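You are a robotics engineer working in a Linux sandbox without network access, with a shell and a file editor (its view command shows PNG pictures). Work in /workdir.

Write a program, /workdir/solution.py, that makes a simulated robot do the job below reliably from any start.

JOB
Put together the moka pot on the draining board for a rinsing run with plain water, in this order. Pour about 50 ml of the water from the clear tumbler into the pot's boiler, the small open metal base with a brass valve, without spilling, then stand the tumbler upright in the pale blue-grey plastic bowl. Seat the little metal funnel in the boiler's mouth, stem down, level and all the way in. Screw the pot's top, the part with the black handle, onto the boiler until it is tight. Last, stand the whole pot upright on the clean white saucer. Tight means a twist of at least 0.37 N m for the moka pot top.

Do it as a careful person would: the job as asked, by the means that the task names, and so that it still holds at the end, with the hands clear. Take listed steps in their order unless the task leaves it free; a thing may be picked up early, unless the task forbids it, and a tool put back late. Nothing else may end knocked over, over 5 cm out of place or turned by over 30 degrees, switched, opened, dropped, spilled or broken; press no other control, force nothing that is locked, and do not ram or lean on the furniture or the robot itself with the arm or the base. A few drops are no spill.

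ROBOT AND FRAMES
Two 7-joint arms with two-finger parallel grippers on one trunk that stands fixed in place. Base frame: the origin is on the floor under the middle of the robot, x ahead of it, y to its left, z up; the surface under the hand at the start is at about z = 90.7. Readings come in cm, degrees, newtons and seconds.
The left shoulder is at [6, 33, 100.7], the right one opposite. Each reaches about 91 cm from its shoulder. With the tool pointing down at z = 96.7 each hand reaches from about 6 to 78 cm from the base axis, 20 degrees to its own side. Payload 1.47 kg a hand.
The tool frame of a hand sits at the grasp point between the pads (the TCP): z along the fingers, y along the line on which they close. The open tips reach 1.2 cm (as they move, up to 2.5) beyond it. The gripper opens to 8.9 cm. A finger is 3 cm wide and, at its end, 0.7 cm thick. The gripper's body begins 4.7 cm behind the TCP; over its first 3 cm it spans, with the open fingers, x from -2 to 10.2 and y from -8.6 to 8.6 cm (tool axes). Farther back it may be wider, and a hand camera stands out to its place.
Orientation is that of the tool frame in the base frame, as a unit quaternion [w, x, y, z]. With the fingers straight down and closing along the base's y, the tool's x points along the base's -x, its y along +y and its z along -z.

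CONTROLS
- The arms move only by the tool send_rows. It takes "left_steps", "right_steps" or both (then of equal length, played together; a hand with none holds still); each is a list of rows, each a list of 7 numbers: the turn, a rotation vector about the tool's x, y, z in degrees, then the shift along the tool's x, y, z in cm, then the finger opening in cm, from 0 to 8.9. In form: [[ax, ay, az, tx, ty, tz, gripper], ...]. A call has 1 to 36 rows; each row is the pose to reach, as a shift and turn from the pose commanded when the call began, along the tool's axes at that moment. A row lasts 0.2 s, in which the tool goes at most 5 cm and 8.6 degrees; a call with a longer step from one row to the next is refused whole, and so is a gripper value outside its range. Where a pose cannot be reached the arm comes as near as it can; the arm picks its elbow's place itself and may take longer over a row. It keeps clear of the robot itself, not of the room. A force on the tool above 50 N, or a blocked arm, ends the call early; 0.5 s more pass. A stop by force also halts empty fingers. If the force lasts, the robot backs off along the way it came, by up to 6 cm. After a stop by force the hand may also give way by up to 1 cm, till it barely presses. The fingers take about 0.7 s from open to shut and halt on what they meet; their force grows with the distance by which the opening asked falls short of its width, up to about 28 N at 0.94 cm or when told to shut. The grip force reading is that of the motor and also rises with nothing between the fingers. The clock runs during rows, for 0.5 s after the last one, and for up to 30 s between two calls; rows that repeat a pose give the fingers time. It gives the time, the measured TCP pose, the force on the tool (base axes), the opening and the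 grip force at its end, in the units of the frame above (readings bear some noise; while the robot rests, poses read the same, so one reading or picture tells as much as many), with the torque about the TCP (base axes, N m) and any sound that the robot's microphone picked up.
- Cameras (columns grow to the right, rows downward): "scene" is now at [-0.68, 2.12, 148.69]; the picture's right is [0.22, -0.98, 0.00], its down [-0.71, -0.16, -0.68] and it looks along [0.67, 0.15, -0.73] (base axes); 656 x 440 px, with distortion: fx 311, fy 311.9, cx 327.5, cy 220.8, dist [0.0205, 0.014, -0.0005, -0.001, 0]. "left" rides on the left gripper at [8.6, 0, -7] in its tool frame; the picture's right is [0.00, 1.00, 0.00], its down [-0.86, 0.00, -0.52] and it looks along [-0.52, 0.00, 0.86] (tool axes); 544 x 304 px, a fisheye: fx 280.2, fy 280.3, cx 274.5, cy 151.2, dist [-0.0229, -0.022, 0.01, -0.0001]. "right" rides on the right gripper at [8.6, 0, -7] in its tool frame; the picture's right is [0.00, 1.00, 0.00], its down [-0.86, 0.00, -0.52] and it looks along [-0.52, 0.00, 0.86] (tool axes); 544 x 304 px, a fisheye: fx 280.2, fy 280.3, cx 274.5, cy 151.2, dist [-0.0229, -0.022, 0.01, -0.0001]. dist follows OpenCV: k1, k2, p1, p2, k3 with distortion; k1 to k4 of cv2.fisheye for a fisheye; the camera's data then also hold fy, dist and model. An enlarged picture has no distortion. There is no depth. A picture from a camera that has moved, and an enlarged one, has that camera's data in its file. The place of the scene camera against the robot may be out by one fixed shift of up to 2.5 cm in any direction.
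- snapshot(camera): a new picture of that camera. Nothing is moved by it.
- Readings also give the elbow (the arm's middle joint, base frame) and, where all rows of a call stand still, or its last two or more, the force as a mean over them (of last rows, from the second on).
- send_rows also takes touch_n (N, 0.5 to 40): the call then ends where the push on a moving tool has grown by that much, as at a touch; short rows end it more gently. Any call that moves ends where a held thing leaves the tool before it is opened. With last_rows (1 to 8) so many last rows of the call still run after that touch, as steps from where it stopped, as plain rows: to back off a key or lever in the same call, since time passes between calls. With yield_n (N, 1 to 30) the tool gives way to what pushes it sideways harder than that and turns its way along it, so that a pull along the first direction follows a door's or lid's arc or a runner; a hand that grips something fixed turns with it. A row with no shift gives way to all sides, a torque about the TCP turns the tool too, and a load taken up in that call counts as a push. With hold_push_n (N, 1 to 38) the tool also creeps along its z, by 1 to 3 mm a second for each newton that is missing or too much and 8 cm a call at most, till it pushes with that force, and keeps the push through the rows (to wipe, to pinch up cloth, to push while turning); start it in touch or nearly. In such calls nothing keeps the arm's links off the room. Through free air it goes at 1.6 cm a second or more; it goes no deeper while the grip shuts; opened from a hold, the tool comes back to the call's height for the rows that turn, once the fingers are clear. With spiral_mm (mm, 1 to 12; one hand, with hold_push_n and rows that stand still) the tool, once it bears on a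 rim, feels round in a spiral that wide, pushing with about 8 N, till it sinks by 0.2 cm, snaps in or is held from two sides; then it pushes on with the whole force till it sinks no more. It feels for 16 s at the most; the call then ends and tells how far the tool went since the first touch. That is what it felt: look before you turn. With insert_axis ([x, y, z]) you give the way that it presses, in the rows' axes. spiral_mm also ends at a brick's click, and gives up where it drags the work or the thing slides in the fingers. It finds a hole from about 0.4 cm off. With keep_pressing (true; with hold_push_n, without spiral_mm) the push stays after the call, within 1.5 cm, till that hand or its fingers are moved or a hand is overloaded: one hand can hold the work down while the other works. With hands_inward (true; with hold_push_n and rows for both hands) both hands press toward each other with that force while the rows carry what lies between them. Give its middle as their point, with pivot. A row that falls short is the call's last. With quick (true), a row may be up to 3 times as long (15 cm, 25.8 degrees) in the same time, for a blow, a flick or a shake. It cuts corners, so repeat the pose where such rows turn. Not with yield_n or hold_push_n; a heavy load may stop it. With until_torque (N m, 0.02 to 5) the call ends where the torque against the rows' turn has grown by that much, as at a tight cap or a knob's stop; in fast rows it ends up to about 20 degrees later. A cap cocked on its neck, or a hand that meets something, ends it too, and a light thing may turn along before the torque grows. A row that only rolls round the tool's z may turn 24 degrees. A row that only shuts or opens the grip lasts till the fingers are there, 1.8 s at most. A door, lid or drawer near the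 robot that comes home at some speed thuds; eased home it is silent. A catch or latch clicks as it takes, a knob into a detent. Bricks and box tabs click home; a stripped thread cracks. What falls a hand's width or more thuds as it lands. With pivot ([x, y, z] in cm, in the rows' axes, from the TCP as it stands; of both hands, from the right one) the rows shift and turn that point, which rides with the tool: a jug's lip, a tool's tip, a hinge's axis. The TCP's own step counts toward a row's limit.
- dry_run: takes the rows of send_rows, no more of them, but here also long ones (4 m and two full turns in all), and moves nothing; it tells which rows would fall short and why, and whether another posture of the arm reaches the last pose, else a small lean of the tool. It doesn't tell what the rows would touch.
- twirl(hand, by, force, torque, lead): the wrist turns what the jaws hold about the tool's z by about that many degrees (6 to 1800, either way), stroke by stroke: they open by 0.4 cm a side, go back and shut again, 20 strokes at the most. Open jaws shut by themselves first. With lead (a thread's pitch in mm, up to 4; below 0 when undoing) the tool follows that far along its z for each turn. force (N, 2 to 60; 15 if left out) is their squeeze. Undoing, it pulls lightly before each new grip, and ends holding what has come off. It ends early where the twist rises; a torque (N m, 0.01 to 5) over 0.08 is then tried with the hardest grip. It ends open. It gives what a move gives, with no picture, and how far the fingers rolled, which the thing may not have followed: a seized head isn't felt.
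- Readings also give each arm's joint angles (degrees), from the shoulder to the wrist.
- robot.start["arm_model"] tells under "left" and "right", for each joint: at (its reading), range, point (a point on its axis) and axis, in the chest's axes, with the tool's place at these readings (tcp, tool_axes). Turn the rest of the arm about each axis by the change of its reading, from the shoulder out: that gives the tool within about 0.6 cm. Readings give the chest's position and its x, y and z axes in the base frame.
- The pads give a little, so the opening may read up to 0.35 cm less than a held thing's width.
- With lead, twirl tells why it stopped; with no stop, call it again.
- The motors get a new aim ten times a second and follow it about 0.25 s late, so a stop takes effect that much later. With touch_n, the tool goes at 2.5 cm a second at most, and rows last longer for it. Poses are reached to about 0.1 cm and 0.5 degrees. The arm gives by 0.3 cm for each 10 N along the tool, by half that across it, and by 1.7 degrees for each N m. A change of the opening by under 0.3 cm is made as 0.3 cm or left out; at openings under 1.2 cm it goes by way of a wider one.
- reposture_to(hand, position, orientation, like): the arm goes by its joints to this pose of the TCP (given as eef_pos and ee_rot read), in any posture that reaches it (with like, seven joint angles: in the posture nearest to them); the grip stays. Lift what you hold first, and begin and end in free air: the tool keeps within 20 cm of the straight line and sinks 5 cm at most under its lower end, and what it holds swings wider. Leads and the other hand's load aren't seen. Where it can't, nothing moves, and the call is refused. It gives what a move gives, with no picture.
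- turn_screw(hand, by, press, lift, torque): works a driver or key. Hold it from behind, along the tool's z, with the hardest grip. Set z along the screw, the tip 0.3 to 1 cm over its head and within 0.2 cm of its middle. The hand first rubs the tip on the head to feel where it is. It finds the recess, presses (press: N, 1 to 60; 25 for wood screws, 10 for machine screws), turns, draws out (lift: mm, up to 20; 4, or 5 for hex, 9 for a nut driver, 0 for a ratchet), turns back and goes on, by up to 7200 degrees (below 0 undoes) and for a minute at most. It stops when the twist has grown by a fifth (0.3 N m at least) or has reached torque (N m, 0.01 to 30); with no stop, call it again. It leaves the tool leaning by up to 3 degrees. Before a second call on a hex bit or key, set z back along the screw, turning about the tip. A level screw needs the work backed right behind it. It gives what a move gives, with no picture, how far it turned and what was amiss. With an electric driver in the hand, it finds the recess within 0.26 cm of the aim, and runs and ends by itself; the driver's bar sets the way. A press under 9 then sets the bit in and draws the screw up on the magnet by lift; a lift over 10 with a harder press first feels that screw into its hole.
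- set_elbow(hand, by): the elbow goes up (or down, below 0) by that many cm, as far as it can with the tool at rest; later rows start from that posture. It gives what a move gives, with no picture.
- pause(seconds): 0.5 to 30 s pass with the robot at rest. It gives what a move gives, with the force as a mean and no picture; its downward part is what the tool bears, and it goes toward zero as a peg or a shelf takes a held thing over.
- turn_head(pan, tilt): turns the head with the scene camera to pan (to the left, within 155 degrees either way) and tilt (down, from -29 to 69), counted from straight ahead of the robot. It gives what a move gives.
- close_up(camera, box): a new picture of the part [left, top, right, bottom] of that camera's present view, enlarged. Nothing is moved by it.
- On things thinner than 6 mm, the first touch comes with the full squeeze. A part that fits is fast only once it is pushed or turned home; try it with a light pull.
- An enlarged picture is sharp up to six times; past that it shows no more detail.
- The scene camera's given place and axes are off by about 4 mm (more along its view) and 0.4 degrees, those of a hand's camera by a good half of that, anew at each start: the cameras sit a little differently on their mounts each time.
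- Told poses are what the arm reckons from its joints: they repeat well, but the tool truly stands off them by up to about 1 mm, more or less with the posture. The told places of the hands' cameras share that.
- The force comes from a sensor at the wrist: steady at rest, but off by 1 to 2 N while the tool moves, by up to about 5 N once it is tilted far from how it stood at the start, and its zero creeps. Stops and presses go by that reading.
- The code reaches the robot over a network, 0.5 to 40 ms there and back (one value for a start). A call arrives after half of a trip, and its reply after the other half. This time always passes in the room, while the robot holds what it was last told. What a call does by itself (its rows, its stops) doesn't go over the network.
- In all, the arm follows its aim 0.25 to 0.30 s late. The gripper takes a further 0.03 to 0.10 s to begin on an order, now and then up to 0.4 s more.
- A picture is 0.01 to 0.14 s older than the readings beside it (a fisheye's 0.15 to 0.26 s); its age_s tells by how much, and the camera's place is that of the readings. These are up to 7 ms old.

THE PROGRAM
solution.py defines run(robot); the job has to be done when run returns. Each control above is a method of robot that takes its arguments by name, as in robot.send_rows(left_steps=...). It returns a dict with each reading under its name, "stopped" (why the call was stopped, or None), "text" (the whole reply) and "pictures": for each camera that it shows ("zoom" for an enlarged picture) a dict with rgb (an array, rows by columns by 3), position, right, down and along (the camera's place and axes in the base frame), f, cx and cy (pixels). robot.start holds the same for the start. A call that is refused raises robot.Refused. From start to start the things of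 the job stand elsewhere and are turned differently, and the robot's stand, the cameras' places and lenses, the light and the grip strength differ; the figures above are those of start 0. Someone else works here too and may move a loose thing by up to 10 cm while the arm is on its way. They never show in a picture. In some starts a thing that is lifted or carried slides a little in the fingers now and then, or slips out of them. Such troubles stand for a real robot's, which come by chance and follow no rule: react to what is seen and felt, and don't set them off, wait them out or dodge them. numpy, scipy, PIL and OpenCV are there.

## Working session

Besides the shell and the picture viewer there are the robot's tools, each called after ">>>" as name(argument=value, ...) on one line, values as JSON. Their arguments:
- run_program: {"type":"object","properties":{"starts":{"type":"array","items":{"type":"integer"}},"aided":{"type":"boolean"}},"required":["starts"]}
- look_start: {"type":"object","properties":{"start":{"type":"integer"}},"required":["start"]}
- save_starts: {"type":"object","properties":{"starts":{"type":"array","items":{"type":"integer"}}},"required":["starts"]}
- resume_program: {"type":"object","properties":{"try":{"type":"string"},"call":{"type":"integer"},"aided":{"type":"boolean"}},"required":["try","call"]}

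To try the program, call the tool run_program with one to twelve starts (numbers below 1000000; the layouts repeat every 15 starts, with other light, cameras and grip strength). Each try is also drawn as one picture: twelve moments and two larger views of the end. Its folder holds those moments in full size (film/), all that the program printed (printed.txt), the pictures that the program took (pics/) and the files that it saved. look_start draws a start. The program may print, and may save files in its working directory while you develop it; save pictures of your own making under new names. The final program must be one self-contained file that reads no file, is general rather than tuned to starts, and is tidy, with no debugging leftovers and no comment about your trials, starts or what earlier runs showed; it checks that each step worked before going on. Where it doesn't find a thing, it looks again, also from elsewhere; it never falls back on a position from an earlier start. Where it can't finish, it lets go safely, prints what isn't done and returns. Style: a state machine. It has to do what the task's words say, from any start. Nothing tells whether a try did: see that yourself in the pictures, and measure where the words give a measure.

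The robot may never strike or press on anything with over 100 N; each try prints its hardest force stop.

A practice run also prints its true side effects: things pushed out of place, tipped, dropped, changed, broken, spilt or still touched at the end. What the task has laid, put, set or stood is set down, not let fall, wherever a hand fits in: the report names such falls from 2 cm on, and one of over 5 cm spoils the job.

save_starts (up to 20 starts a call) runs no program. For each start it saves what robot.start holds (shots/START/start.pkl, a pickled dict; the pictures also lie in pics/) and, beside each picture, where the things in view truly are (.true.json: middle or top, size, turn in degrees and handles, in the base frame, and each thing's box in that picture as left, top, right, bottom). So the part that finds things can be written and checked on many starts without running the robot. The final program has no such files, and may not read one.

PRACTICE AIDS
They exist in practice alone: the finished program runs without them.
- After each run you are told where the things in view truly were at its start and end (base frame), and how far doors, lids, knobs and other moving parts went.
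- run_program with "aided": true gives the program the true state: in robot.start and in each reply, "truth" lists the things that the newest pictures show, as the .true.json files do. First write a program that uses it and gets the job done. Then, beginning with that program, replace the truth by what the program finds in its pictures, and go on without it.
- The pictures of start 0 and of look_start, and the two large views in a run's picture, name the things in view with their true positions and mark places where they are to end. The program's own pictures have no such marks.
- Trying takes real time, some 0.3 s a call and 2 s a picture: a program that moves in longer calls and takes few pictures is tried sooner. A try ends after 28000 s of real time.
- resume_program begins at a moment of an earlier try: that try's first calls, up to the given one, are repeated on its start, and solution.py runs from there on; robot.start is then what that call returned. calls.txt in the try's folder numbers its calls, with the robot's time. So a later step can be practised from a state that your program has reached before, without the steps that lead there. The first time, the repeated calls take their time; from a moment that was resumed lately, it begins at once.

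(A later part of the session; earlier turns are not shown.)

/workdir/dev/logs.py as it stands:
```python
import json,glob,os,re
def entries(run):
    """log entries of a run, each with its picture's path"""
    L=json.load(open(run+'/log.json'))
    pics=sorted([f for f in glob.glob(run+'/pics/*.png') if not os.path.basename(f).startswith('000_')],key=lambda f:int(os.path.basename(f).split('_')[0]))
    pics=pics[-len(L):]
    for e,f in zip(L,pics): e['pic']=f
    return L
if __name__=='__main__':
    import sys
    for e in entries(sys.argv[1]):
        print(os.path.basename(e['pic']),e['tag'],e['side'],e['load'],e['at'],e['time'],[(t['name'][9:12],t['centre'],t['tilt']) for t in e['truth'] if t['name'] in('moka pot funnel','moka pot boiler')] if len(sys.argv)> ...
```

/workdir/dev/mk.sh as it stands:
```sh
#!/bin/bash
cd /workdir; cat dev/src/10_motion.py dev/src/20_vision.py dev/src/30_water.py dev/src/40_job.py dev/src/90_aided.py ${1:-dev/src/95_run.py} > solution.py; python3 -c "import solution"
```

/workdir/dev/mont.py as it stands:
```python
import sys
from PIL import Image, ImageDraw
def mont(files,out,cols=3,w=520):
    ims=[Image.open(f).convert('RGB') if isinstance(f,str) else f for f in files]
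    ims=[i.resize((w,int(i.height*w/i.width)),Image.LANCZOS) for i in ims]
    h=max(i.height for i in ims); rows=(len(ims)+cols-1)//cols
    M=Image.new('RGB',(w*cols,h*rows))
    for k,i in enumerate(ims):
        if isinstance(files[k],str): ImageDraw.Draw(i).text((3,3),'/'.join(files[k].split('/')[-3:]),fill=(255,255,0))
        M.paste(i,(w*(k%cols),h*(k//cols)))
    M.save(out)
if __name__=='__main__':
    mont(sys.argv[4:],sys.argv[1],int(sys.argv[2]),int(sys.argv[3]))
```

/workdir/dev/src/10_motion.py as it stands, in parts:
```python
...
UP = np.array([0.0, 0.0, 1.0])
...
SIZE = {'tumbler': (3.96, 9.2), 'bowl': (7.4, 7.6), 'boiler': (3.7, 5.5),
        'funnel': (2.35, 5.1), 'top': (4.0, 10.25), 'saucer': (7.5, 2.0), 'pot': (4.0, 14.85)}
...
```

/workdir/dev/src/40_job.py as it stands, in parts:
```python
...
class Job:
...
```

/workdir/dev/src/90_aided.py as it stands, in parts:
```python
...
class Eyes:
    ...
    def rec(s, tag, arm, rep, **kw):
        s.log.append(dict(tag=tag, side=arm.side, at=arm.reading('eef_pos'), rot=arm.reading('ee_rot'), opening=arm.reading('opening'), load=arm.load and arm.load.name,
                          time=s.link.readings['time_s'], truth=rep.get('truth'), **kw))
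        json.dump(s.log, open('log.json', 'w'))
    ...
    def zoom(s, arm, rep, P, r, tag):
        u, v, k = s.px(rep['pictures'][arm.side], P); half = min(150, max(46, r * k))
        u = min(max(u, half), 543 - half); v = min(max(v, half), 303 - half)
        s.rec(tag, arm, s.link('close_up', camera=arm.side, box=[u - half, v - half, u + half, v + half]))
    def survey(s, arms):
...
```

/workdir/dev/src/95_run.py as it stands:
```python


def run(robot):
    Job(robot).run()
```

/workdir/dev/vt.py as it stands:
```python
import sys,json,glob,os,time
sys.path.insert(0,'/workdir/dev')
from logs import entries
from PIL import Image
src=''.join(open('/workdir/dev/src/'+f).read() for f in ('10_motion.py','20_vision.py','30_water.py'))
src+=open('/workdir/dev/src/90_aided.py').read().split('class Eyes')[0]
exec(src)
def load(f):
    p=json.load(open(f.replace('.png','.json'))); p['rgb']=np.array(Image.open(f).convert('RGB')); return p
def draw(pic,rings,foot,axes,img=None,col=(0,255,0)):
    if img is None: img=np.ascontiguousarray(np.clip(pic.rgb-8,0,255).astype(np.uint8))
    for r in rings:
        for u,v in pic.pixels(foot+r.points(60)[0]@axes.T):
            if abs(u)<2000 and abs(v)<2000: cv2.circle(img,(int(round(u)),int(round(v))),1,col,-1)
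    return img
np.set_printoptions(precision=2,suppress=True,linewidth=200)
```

```bash
cd /workdir; cat dev/e7.py | tail -40; cat runs/013_start0/printed.txt | tail -30; python3 dev/logs.py runs/019_start0 | tail -12; python3 - <<'E'
import json
for e in json.load(open('/workdir/runs/019_start0/log.json')):
    print(e['tag'],e['side'],e['time'],e['at'],[(t['name'][9:],t['centre'],t['yaw'],t['tilt']) for t in e['truth'] if t['name'] in('moka pot top','moka pot boiler','moka pot funnel')])
E
```

```text
    bo = np.array([42.8, 10.25, 96.02])
    Ro = tool(-55, 52); cp = bo - hdg(-55) * 27; cp[2] = 98.5; po = cp - Ro @ CAM_AT
    b.move('left', [35, 40, 120], tool(0))
    Ro = aim(180 - 70 + 360, -52); cp = bo - hdg(-70) * 27; cp[2] = 99.5; po = cp - Ro @ CAM_AT
    b.move('left', [35, 35, 120], aim(300)); b.move('left', [35, 35, 120], aim(400)); b.move('left', [35, 35, 120], aim(470))
    b.move('left', po + [0, 0, 10], Ro); b.move('left', po, Ro); brief(b, 'left')
    cam = Cam(tr(b, 'left')['pictures']['left']); cx, cy = cam.project(bo + [0, 0, 2])
    box = [cx - 85, cy - 85, cx + 85, cy + 85]
    f = np.array([65.7, -11.3, 95.72]); h = 'right'
    R = aim(90)
    b.move(h, f + [0, 0, 12], R, g=6.5)
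    b.move(h, f + [0, 0, 2.3 - .5], R, v=1.5); brief(b, h, 'at funnel')
    robot.snapshot(camera=h)
    grip(b, h, 4.3, 4); brief(b, h, 'gripped')
    b.move(h, f + [0, 0, 12], R, v=2); b.note(robot.pause(seconds=1)); brief(b, h, 'lifted'); tr(b, h)
    R = aim(180)
    b.move(h, bo + [0, 0, 12], R, v=3); brief(b, h); tr(b, h); zbox(b, 'left', box)
    b.move(h, bo + [0, 0, 4.5], R, v=1); brief(b, h); zbox(b, 'left', box)
    b.move(h, bo + [0, 0, 1], R, v=.2, touch_n=2); brief(b, h, 'touch'); zbox(b, 'left', box); tr(b, 'left')
    grip(b, h, 6, 3); zbox(b, 'left', box); tr(b, 'left')
    b.move(h, bo + [0, 0, 8], R, v=2); zoom(b, h, bo, 60); tr(b, h)
    grip(b, h, 3.4, 3)
    b.move(h, bo + [0, 0, 3.2], R, v=2)
    b.move(h, bo + [0, 0, 1], R, v=.2, touch_n=4); brief(b, h, 'press'); zbox(b, 'left', box); tr(b, 'left')
    b.move(h, bo + [0, 0, 12], R, v=2, g=8.9)
    t = np.array([61.0, 3.1, 97.55]); R = aim(90)
    b.move(h, t + [0, 0, 12], R); robot.snapshot(camera=h)
    b.move(h, t + [0, 0, -1.0], R, v=1, touch_n=4); brief(b, h, 'at top'); robot.snapshot(camera=h)
    grip(b, h, 0, 3); brief(b, h, 'gripped')
    b.move(h, t + [0, 0, 10], R, v=2); b.note(robot.pause(seconds=1)); brief(b, h, 'lifted'); tr(b, h)
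    R = aim(180)
    b.move(h, bo + [0, 0, 9], R, v=2); brief(b, h); tr(b, 'left'); zbox(b, 'left', box)
    b.move(h, bo + [0, 0, 4], R, v=.2, touch_n=3); brief(b, h, 'touch'); print(b.last['text']); zbox(b, 'left', box); tr(b, 'left')
    for i in range(11):
        g = b.grip[h]
        rep = b.note(robot.send_rows(right_steps=[[0, 0, 6 * k, 0, 0, 0, g] for k in range(1, 6)], hold_push_n=6, until_torque=.3))
        brief(b, h, 'turn %d' % (30 * i + 30)); tr(b, 'left')
        if i % 3 == 0: zbox(b, 'left', box)
        if rep['stopped']: print(rep['text']); break
    print(rep['text'])
open t 135.5 [43.86, 10.24, 100.63] F [-0.06, -0.17, -0.01] T [0.03, -0.01, 0.01] w 8.84 0.1 q [69.2, 20.7, -24.8, 85.8, 7.7, 74.9, 13.7] None []
up t 136.4 [43.54, 10.34, 103.41] F [-0.4, 0.1, 0.0] T [0.01, -0.06, 0.01] w 8.84 0.1 q [67.4, 21.1, -24.1, 80.3, 9.8, 80.8, 12.9] None []
up t 140.8 [43.83, 10.2, 104.64] F [-0.6, -0.1, 0.1] T [0.03, -0.08, 0.03] w 8.84 0.1 q [52.4, 19.6, -4.5, 78.7, 1.4, 81.6, -132.4] None []
gripped t 144.4 [43.7, 10.21, 101.14] F [-0.12, 0.05, 0.16] T [0.14, 0.02, 0.0] w 7.04 28.1 q [48.4, 19.4, 0.5, 84.7, 0.0, 76.1, -161.1] None []
 t 150.4 [31.97, 34.99, 119.95] F [-0.3, 0.3, 0.0] T [-0.02, -0.05, 0.01] w 8.88 0.1 q [19.2, -36.0, -12.6, 108.5, -7.7, 106.9, -43.3] None []
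lifted t 154.8 [48.0, 0.06, 118.08] F [-0.24, -0.14, -2.6] T [0.05, -0.02, -0.01] w 7.04 27.3 q [41.2, 19.7, -4.5, 55.5, 1.5, 105.0, -172.7] None []
    [('boiler', [48.0, 0.0, 110.3], 153.0, 1, [107.5, 113.1]), ('top', [47.0, -0.6, 115.5], -148.0, 1, [112.0, 119.0])]
 t 158.4 [40.96, 8.19, 108.95] F [-1.0, 0.6, -0.7] T [-0.08, -0.08, 0.05] w 8.88 0.1 q [106.8, -69.0, -66.8, 172.1, 10.7, -51.2, -67.1] None []
    [('boiler', [48.1, 0.0, 110.2], 153.0, 1, [107.4, 113.0]), ('top', [47.0, -0.6, 115.5], -148.0, 1, [112.0, 119.0])]
    [('boiler', [48.1, 0.0, 110.2], 153.0, 1, [107.4, 113.0]), ('top', [47.0, -0.6, 115.5], -148.0, 1, [112.0, 119.0])]
 t 162.9 [47.59, 0.72, 108.75] F [-0.7, 0.3, -0.4] T [-0.04, -0.05, 0.03] w 8.88 0.1 q [131.3, -64.1, -80.4, 153.5, 6.9, -56.0, -67.1] None []
    [('boiler', [48.0, 0.0, 110.2], 153.0, 1, [107.4, 113.0]), ('top', [47.0, -0.6, 115.5], -148.0, 1, [112.0, 119.0])]
    [('boiler', [48.0, 0.0, 110.2], 153.0, 1, [107.4, 113.0]), ('top', [47.0, -0.6, 115.5], -148.0, 1, [112.0, 119.0])]
 t 165.8 [47.56, 0.73, 108.74] F [-0.91, 0.55, -0.31] T [-0.06, -0.14, 0.02] w 6.84 27.4 q [131.2, -64.1, -80.4, 153.5, 6.9, -56.0, -67.0] None []
 t 165.8 [48.01, 0.08, 118.08] F [0.21, -0.31, -2.35] T [0.04, 0.07, -0.01] w 7.04 28.4 q [41.2, 19.7, -4.5, 55.5, 1.5, 105.0, -172.6] None []
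    [('boiler', [48.2, 0.0, 110.2], 153.0, 1, [107.4, 113.1]), ('top', [47.0, -0.6, 115.5], -148.0, 1, [112.0, 119.0])]
turn 4 [-0.47, -0.63, -2.96] [0.07, 0.02, 0.23] 7.04 L [-0.35, 1.08, -0.08] [-0.15, -0.08, -0.21] 6.84 [2.064e+02 2.000e-01] []
    [('boiler', [48.2, 0.0, 110.3], 152.0, 1, [107.4, 113.1]), ('top', [47.0, -0.5, 115.5], -152.0, 1, [112.0, 119.0])]
turn 8 [-0.79, -0.64, -2.37] [-0.01, -0.14, 0.4] 7.04 L [-0.22, 1.06, -0.36] [-0.11, 0.04, -0.35] 6.84 [2.025e+02 2.000e-01] []
    [('boiler', [48.2, 0.0, 110.3], 152.0, 1, [107.4, 113.1]), ('top', [47.0, -0.4, 115.5], -155.0, 1, [112.0, 119.0])]
turn 12 [-0.94, -0.89, -3.48] [0.04, -0.03, 0.46] 7.04 L [-0.03, 1.01, 0.63] [-0.16, 0.0, -0.43] 6.84 [198.4   0.3] []
    [('boiler', [48.1, 0.0, 110.3], 152.0, 1, [107.4, 113.1]), ('top', [46.9, -0.4, 115.5], -160.0, 1, [112.0, 119.1])]
turn 16 [-0.88, -0.45, -3.53] [0.06, -0.13, 0.61] 7.04 L [-0.05, 0.48, 0.57] [-0.13, 0.1, -0.55] 6.84 [1.948e+02 1.000e-01] []
    [('boiler', [48.1, 0.0, 110.3], 152.0, 1, [107.4, 113.1]), ('top', [46.9, -0.3, 115.5], -163.0, 1, [112.0, 119.1])]
turn 20 [-1.02, -0.96, -2.65] [0.02, 0.01, 0.64] 7.04 L [0.07, 1.09, -0.07] [-0.16, -0.04, -0.57] 6.84 [1.909e+02 1.000e-01] []
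    [('boiler', [48.1, 0.0, 110.3], 151.0, 1, [107.4, 113.1]), ('top', [46.9, -0.2, 115.5], -167.0, 1, [111.9, 119.0])]
turn 24 [-0.99, -1.03, -3.69] [0.06, -0.13, 0.68] 7.04 L [0.05, 1.12, 0.76] [-0.17, 0.12, -0.64] 6.84 [186.7   0. ] []
    [('boiler', [48.1, 0.0, 110.3], 151.0, 1, [107.4, 113.1]), ('top', [46.9, -0.1, 115.5], -171.0, 1, [112.0, 119.1])]
turn 28 [-0.64, 1.0, -3.02] [0.14, 0.02, 0.77] 7.04 L [-0.14, -0.84, 0.17] [-0.06, -0.08, -0.75] 6.84 [183.    0.2] []
    [('boiler', [48.1, 0.0, 110.3], 149.0, 1, [107.5, 113.1]), ('top', [46.8, -0.1, 115.5], -175.0, 1, [112.0, 119.0])]
211_zoom.png zoom boiler right top [49.27, 14.09, 105.53] 224.8 
212_right.png hand right top [49.27, 14.09, 105.53] 224.8 
218_right.png hand right top [42.99, 10.28, 101.19] 238.0 
229_right.png hand right top [43.17, 10.32, 100.99] 256.7 
238_right.png hand right top [43.03, 10.27, 101.09] 274.1 
255_right.png hand right pot [46.04, -3.01, 119.1] 300.5 
258_left.png hand left None [39.19, 6.62, 109.87] 305.4 
302_left.png hand left None [39.23, 6.68, 109.81] 373.4 
308_right.png locate saucer right pot [48.2, -25.34, 107.14] 384.0 
309_zoom.png zoom saucer right pot [48.2, -25.34, 107.14] 384.0 
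311_right.png hand right pot [45.93, -13.47, 105.11] 386.6 
319_right.png hand right None [43.51, -14.0, 116.26] 395.4 
locate boiler right 199.1 [41.7, 8.0, 105.59] [('boiler', [42.9, 10.2, 93.3], 144.0, 0), ('funnel', [42.8, 10.2, 93.7], 4.0, 0), ('top', [61.0, 1.8, 94.0], -90.0, 0)]
zoom boiler right 199.1 [41.7, 8.0, 105.59] [('boiler', [42.9, 10.2, 93.3], 144.0, 0), ('funnel', [42.8, 10.2, 93.7], 4.0, 0), ('top', [61.0, 1.8, 94.0], -90.0, 0)]
locate top right 203.3 [61.04, 0.57, 110.84] [('boiler', [42.9, 10.2, 93.3], 144.0, 0), ('funnel', [42.8, 10.2, 93.7], 4.0, 0), ('top', [61.0, 1.8, 94.0], -90.0, 0)]
zoom top right 203.3 [61.04, 0.57, 110.84] [('boiler', [42.9, 10.2, 93.3], 144.0, 0), ('funnel', [42.8, 10.2, 93.7], 4.0, 0), ('top', [61.0, 1.8, 94.0], -90.0, 0)]
locate top right 204.9 [60.96, 3.14, 101.07] [('boiler', [42.9, 10.2, 93.3], 144.0, 0), ('funnel', [42.8, 10.2, 93.7], 4.0, 0), ('top', [61.0, 1.8, 94.0], -90.0, 0)]
zoom top right 204.9 [60.96, 3.14, 101.07] [('boiler', [42.9, 10.2, 93.3], 144.0, 0), ('funnel', [42.8, 10.2, 93.7], 4.0, 0), ('top', [61.0, 1.8, 94.0], -90.0, 0)]
hand right 214.8 [60.98, 3.12, 98.08] [('boiler', [42.9, 10.2, 93.3], 144.0, 0), ('funnel', [42.8, 10.2, 93.7], 4.0, 0), ('top', [60.9, 1.8, 95.5], -90.0, 0)]
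locate boiler right 224.8 [49.27, 14.09, 105.53] [('boiler', [42.9, 10.2, 93.3], 144.0, 0), ('funnel', [42.8, 10.2, 93.7], 4.0, 0), ('top', [50.3, 14.7, 103.0], 31.0, 0)]
zoom boiler right 224.8 [49.27, 14.09, 105.53] [('boiler', [42.9, 10.2, 93.3], 144.0, 0), ('funnel', [42.8, 10.2, 93.7], 4.0, 0), ('top', [50.3, 14.7, 103.0], 31.0, 0)]
hand right 224.8 [49.27, 14.09, 105.53] [('boiler', [42.9, 10.2, 93.3], 144.0, 0), ('funnel', [42.8, 10.2, 93.7], 4.0, 0), ('top', [50.3, 14.7, 102.9], 31.0, 0)]
hand right 238.0 [42.99, 10.28, 101.19] [('boiler', [43.1, 10.3, 93.3], 126.0, 0), ('funnel', [43.0, 10.3, 93.7], -14.0, 0), ('top', [43.4, 11.4, 98.7], 71.0, 0)]
hand right 256.7 [43.17, 10.32, 100.99] [('boiler', [43.2, 10.2, 93.3], 109.0, 0), ('funnel', [43.1, 10.2, 93.7], -31.0, 0), ('top', [42.7, 9.0, 98.6], -109.0, 0)]
hand right 274.1 [43.03, 10.27, 101.09] [('boiler', [43.0, 10.1, 93.3], -5.0, 0), ('funnel', [43.1, 10.1, 93.7], -146.0, 0), ('top', [43.4, 11.3, 98.5], 71.0, 0)]
hand right 300.5 [46.04, -3.01, 119.1] [('boiler', [46.1, -3.0, 111.2], 60.0, 0), ('funnel', [46.0, -3.0, 111.6], -80.0, 0), ('top', [45.1, -2.2, 116.5], 137.0, 0)]
hand left 305.4 [39.19, 6.62, 109.87] [('boiler', [46.1, -3.0, 111.2], 60.0, 0), ('funnel', [46.1, -3.0, 111.6], -80.0, 0), ('top', [45.2, -2.2, 116.5], 137.0, 0)]
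hand left 373.4 [39.23, 6.68, 109.81] [('boiler', [44.6, -2.6, 111.4], -36.0, 4), ('funnel', [44.7, -2.6, 111.8], -177.0, 4), ('top', [46.1, -2.1, 116.6], 15.0, 4)]
locate saucer right 384.0 [48.2, -25.34, 107.14] [('boiler', [48.1, -25.4, 99.3], -40.0, 0), ('funnel', [48.2, -25.3, 99.7], 179.0, 0), ('top', [49.4, -25.1, 104.5], 11.0, 0)]
zoom saucer right 384.0 [48.2, -25.34, 107.14] [('boiler', [48.1, -25.4, 99.3], -40.0, 0), ('funnel', [48.2, -25.3, 99.7], 179.0, 0), ('top', [49.4, -25.1, 104.5], 11.0, 0)]
hand right 386.6 [45.93, -13.47, 105.11] [('boiler', [45.9, -13.5, 97.2], -41.0, 0), ('funnel', [45.9, -13.5, 97.6], 179.0, 0), ('top', [47.1, -13.2, 102.5], 11.0, 0)]
hand right 395.4 [43.51, -14.0, 116.26] [('boiler', [45.8, -13.5, 94.1], -41.0, 0), ('funnel', [45.9, -13.5, 94.5], 179.0, 0), ('top', [47.1, -13.2, 99.3], 11.0, 0)]
```

View /workdir/runs/019_start0/film.png

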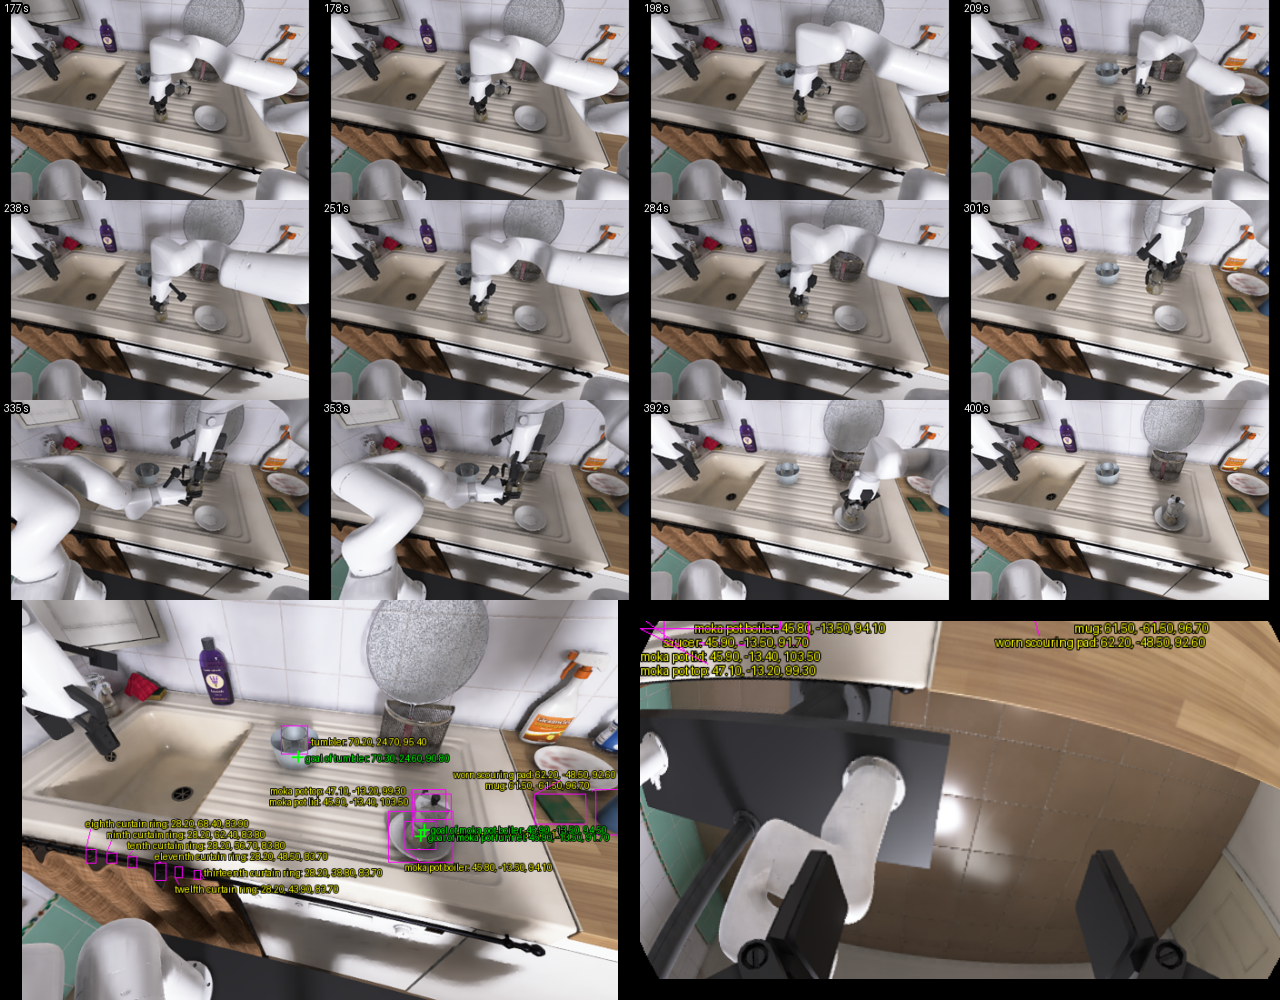

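```bash
cd /workdir; P=runs/015_start0/pics; python3 dev/mont.py /tmp/m.png 3 500 $P/042_zoom.png $P/045_zoom.png $P/098_zoom.png $P/112_zoom.png $P/115_zoom.png $P/136_zoom.png; cat /tmp/t1.py; cat shots/0/pics/*scene.true.json | head -c 1500
```

```text
exec(open('/workdir/dev/vt.py').read())
L=entries('runs/015_start0')
S=[e for e in L if e['tag']=='survey zoom']
low,high,cell=np.array([32.,-45]),np.array([78.,52]),.13
for n in SIGNS:
    t0=time.time(); T=true_thing(S[0]['truth'],n)
    maps=[likeness(Picture(load(e['pic'])),SIGNS[n],low,high,BOARD,cell) for e in S]
    print(n,T.foot, round(time.time()-t0,2))
    for m in (np.maximum(maps[0],maps[1]),np.maximum(maps[2],maps[3])): print('    ',[(round(s,2),p.round(1).tolist()) for s,p in peaks(m,low,cell,4)])
for e in L:
    if e['tag'].startswith('zoom'):
        n=e['tag'][5:]; T=true_thing(e['truth'],n); pic=Picture(load(e['pic'])); t0=time.time()
        cell=.06; low=T.foot[:2]-2
        s,p=peaks(likeness(pic,OUTLINE[n],low,low+4,T.foot[2],cell),low,cell,1)[0]
        f,ax,q=trace(pic,OUTLINE[n],np.array([*p,T.foot[2]]),spin((T.handle or 0)*UP),[.3,.3,.3,.01,.01,5 if n=='top' else .01])
        R=Rotation.from_quat(np.roll(e['rot'],-1)).as_matrix()
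        print(e['pic'][-12:],e['side'],n,e['load'],'s %.2f q %.2f'%(s,q),'err',f-T.foot,'tool',R.T@(f-T.foot),round(bearing(ax[:,0]),1),round(time.time()-t0,2))
{"time_s": 0.0, "things": [{"name": "tumbler", "centre": [54.1, 30.7, 95.0], "size": [8.0, 7.8, 9.2], "yaw": -146.0, "tilt": 0, "foot_top_z": [90.4, 99.6], "box": [240, 172, 276, 218]}, {"name": "moka pot boiler", "centre": [42.8, 10.3, 93.3], "size": [6.9, 7.0, 5.5], "yaw": 144.0, "tilt": 0, "foot_top_z": [90.5, 96.1], "box": [315, 232, 346, 268]}, {"name": "moka pot funnel", "centre": [65.7, -11.3, 93.2], "size": [4.7, 4.5, 5.1], "yaw": -2.0, "tilt": 0, "foot_top_z": [90.7, 95.8], "box": [421, 182, 440, 203]}, {"name": "moka boiler", "top": [42.8, 10.2, 90.9], "size": [4.6, 4.6], "yaw": 144.0}, {"name": "saucer", "centre": [45.9, -13.5, 91.7], "size": [15.0, 14.8, 2.0], "yaw": -151.0, "tilt": 0, "foot_top_z": [90.6, 92.8], "box": [403, 232, 473, 288]}, {"name": "moka pot lid", "centre": [61.0, 3.1, 98.3], "handles": [[61.0, 3.1, 99.9]], "moves": "turns", "axis": [1.0, 0.0, 0.0], "pivot": [61.0, -0.8, 97.7], "now": -0.0, "shut_open": [0.0, 110.0], "box": [359, 174, 388, 196]}, {"name": "moka pot top", "centre": [61.0, 1.8, 94.0], "size": [9.8, 7.0, 6.9], "yaw": -90.0, "tilt": 0, "foot_top_z": [90.6, 97.5], "box": [356, 184, 397, 214]}]}
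```

View /tmp/m.png

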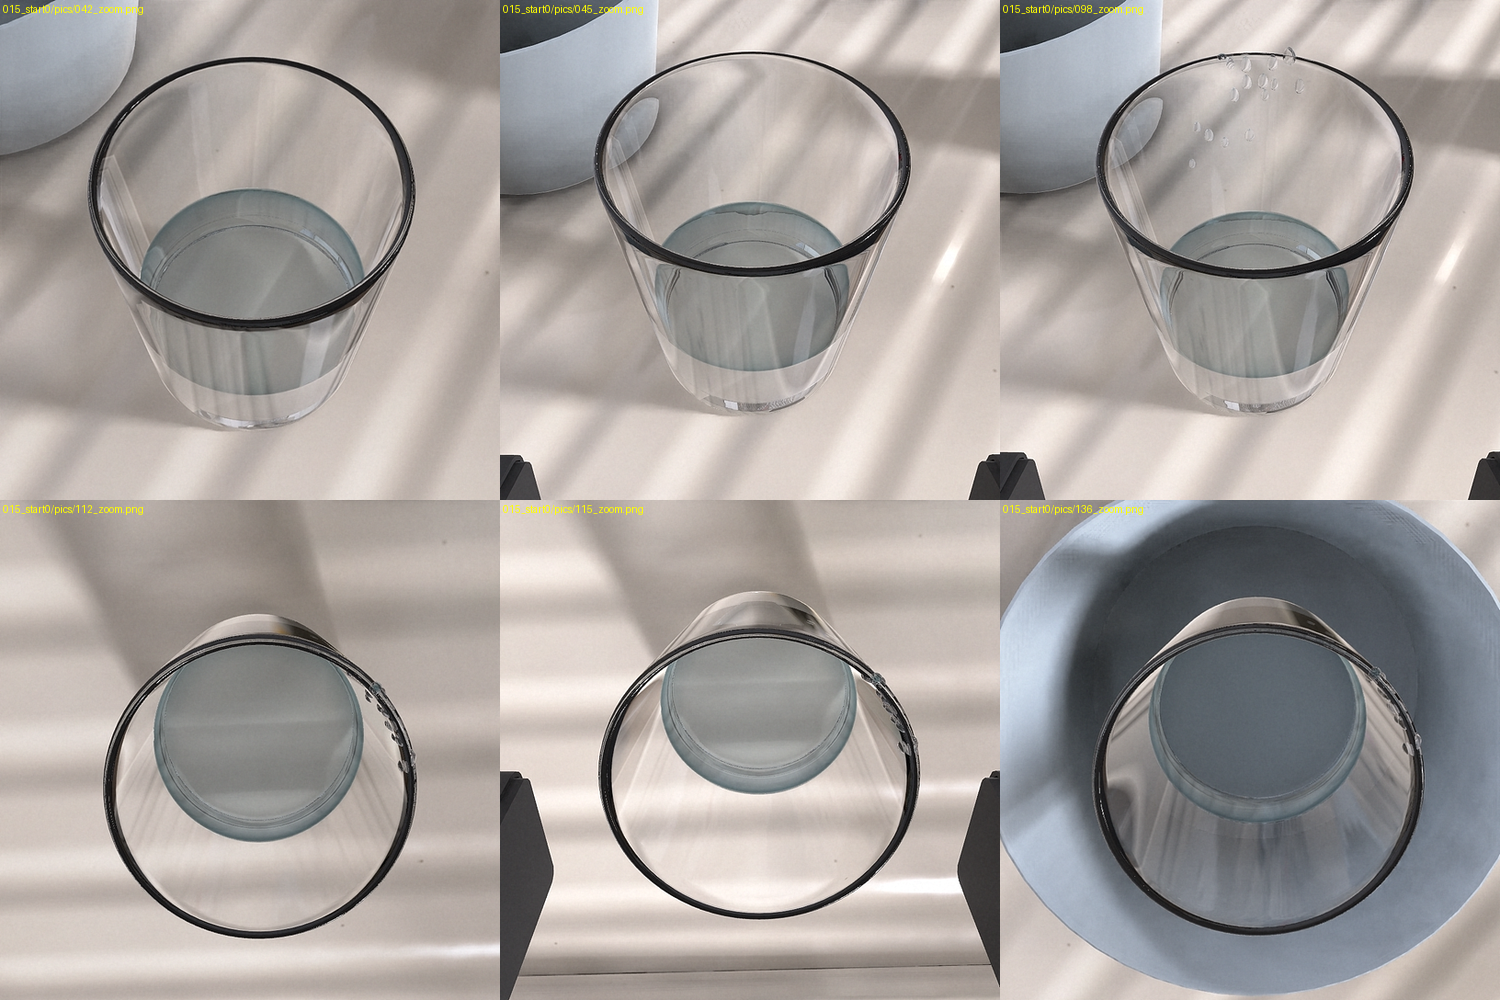

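```bash
cd /workdir; P=runs/015_start0/pics; Q=runs/019_start0/pics; python3 dev/mont.py /tmp/m.png 3 544 $P/057_left.png $P/070_left.png $P/081_left.png $P/123_left.png $P/128_left.png $P/158_right.png $P/165_right.png $P/193_right.png $P/199_right.png $Q/255_right.png $Q/258_left.png $Q/308_right.png $Q/311_right.png $Q/319_right.png $P/061_right.png
```

```text
(no output)
```

View /tmp/m.png

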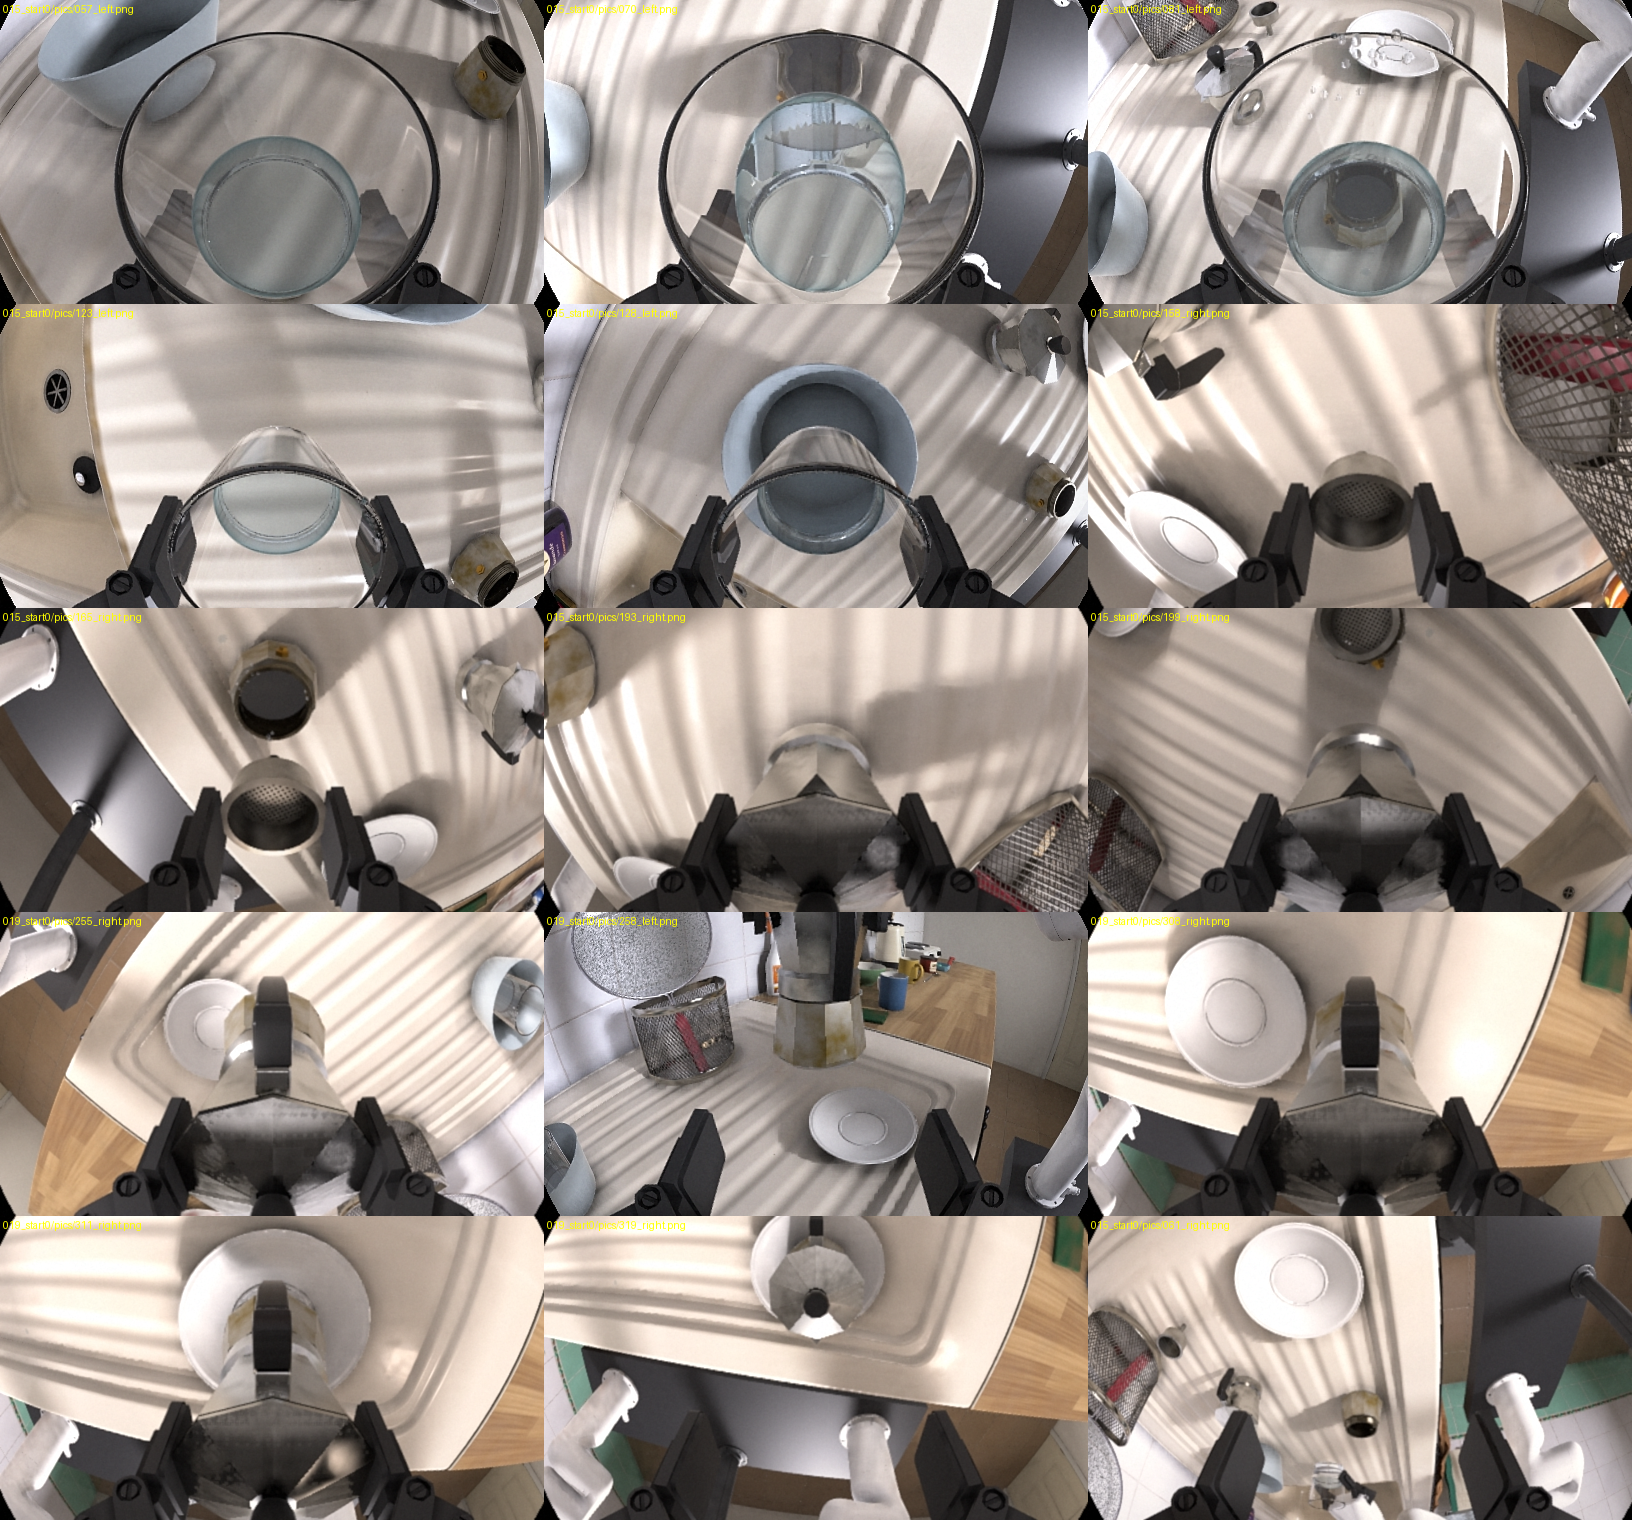

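```bash
cd /workdir; cat > dev/r2.py <<'E'

def run(robot):
    job = Job(robot); e = job.eyes
    things = job.survey([job.left, job.right])
    for arm in (job.left, job.right):
        rep = dict(pictures={arm.side: job.link('snapshot', camera=arm.side)['pictures'][arm.side]}); e.rec('again', arm, {})
        for n, t in things.items():
            r, h = SIZE[n]
            e.zoom(arm, rep, t.foot + h * .6 * UP, math.hypot(r, h * .4) + 1.2 + 1.8 * (n == 'top'), 'zoom ' + n)
    print({n: t.foot.round(1).tolist() for n, t in things.items()})
E
sed -i 's/half = min(150, max(46, r \* k))/half = min(150, max(45, r * k))/' dev/src/90_aided.py; dev/mk.sh dev/r2.py
```

```text
(no output)
```

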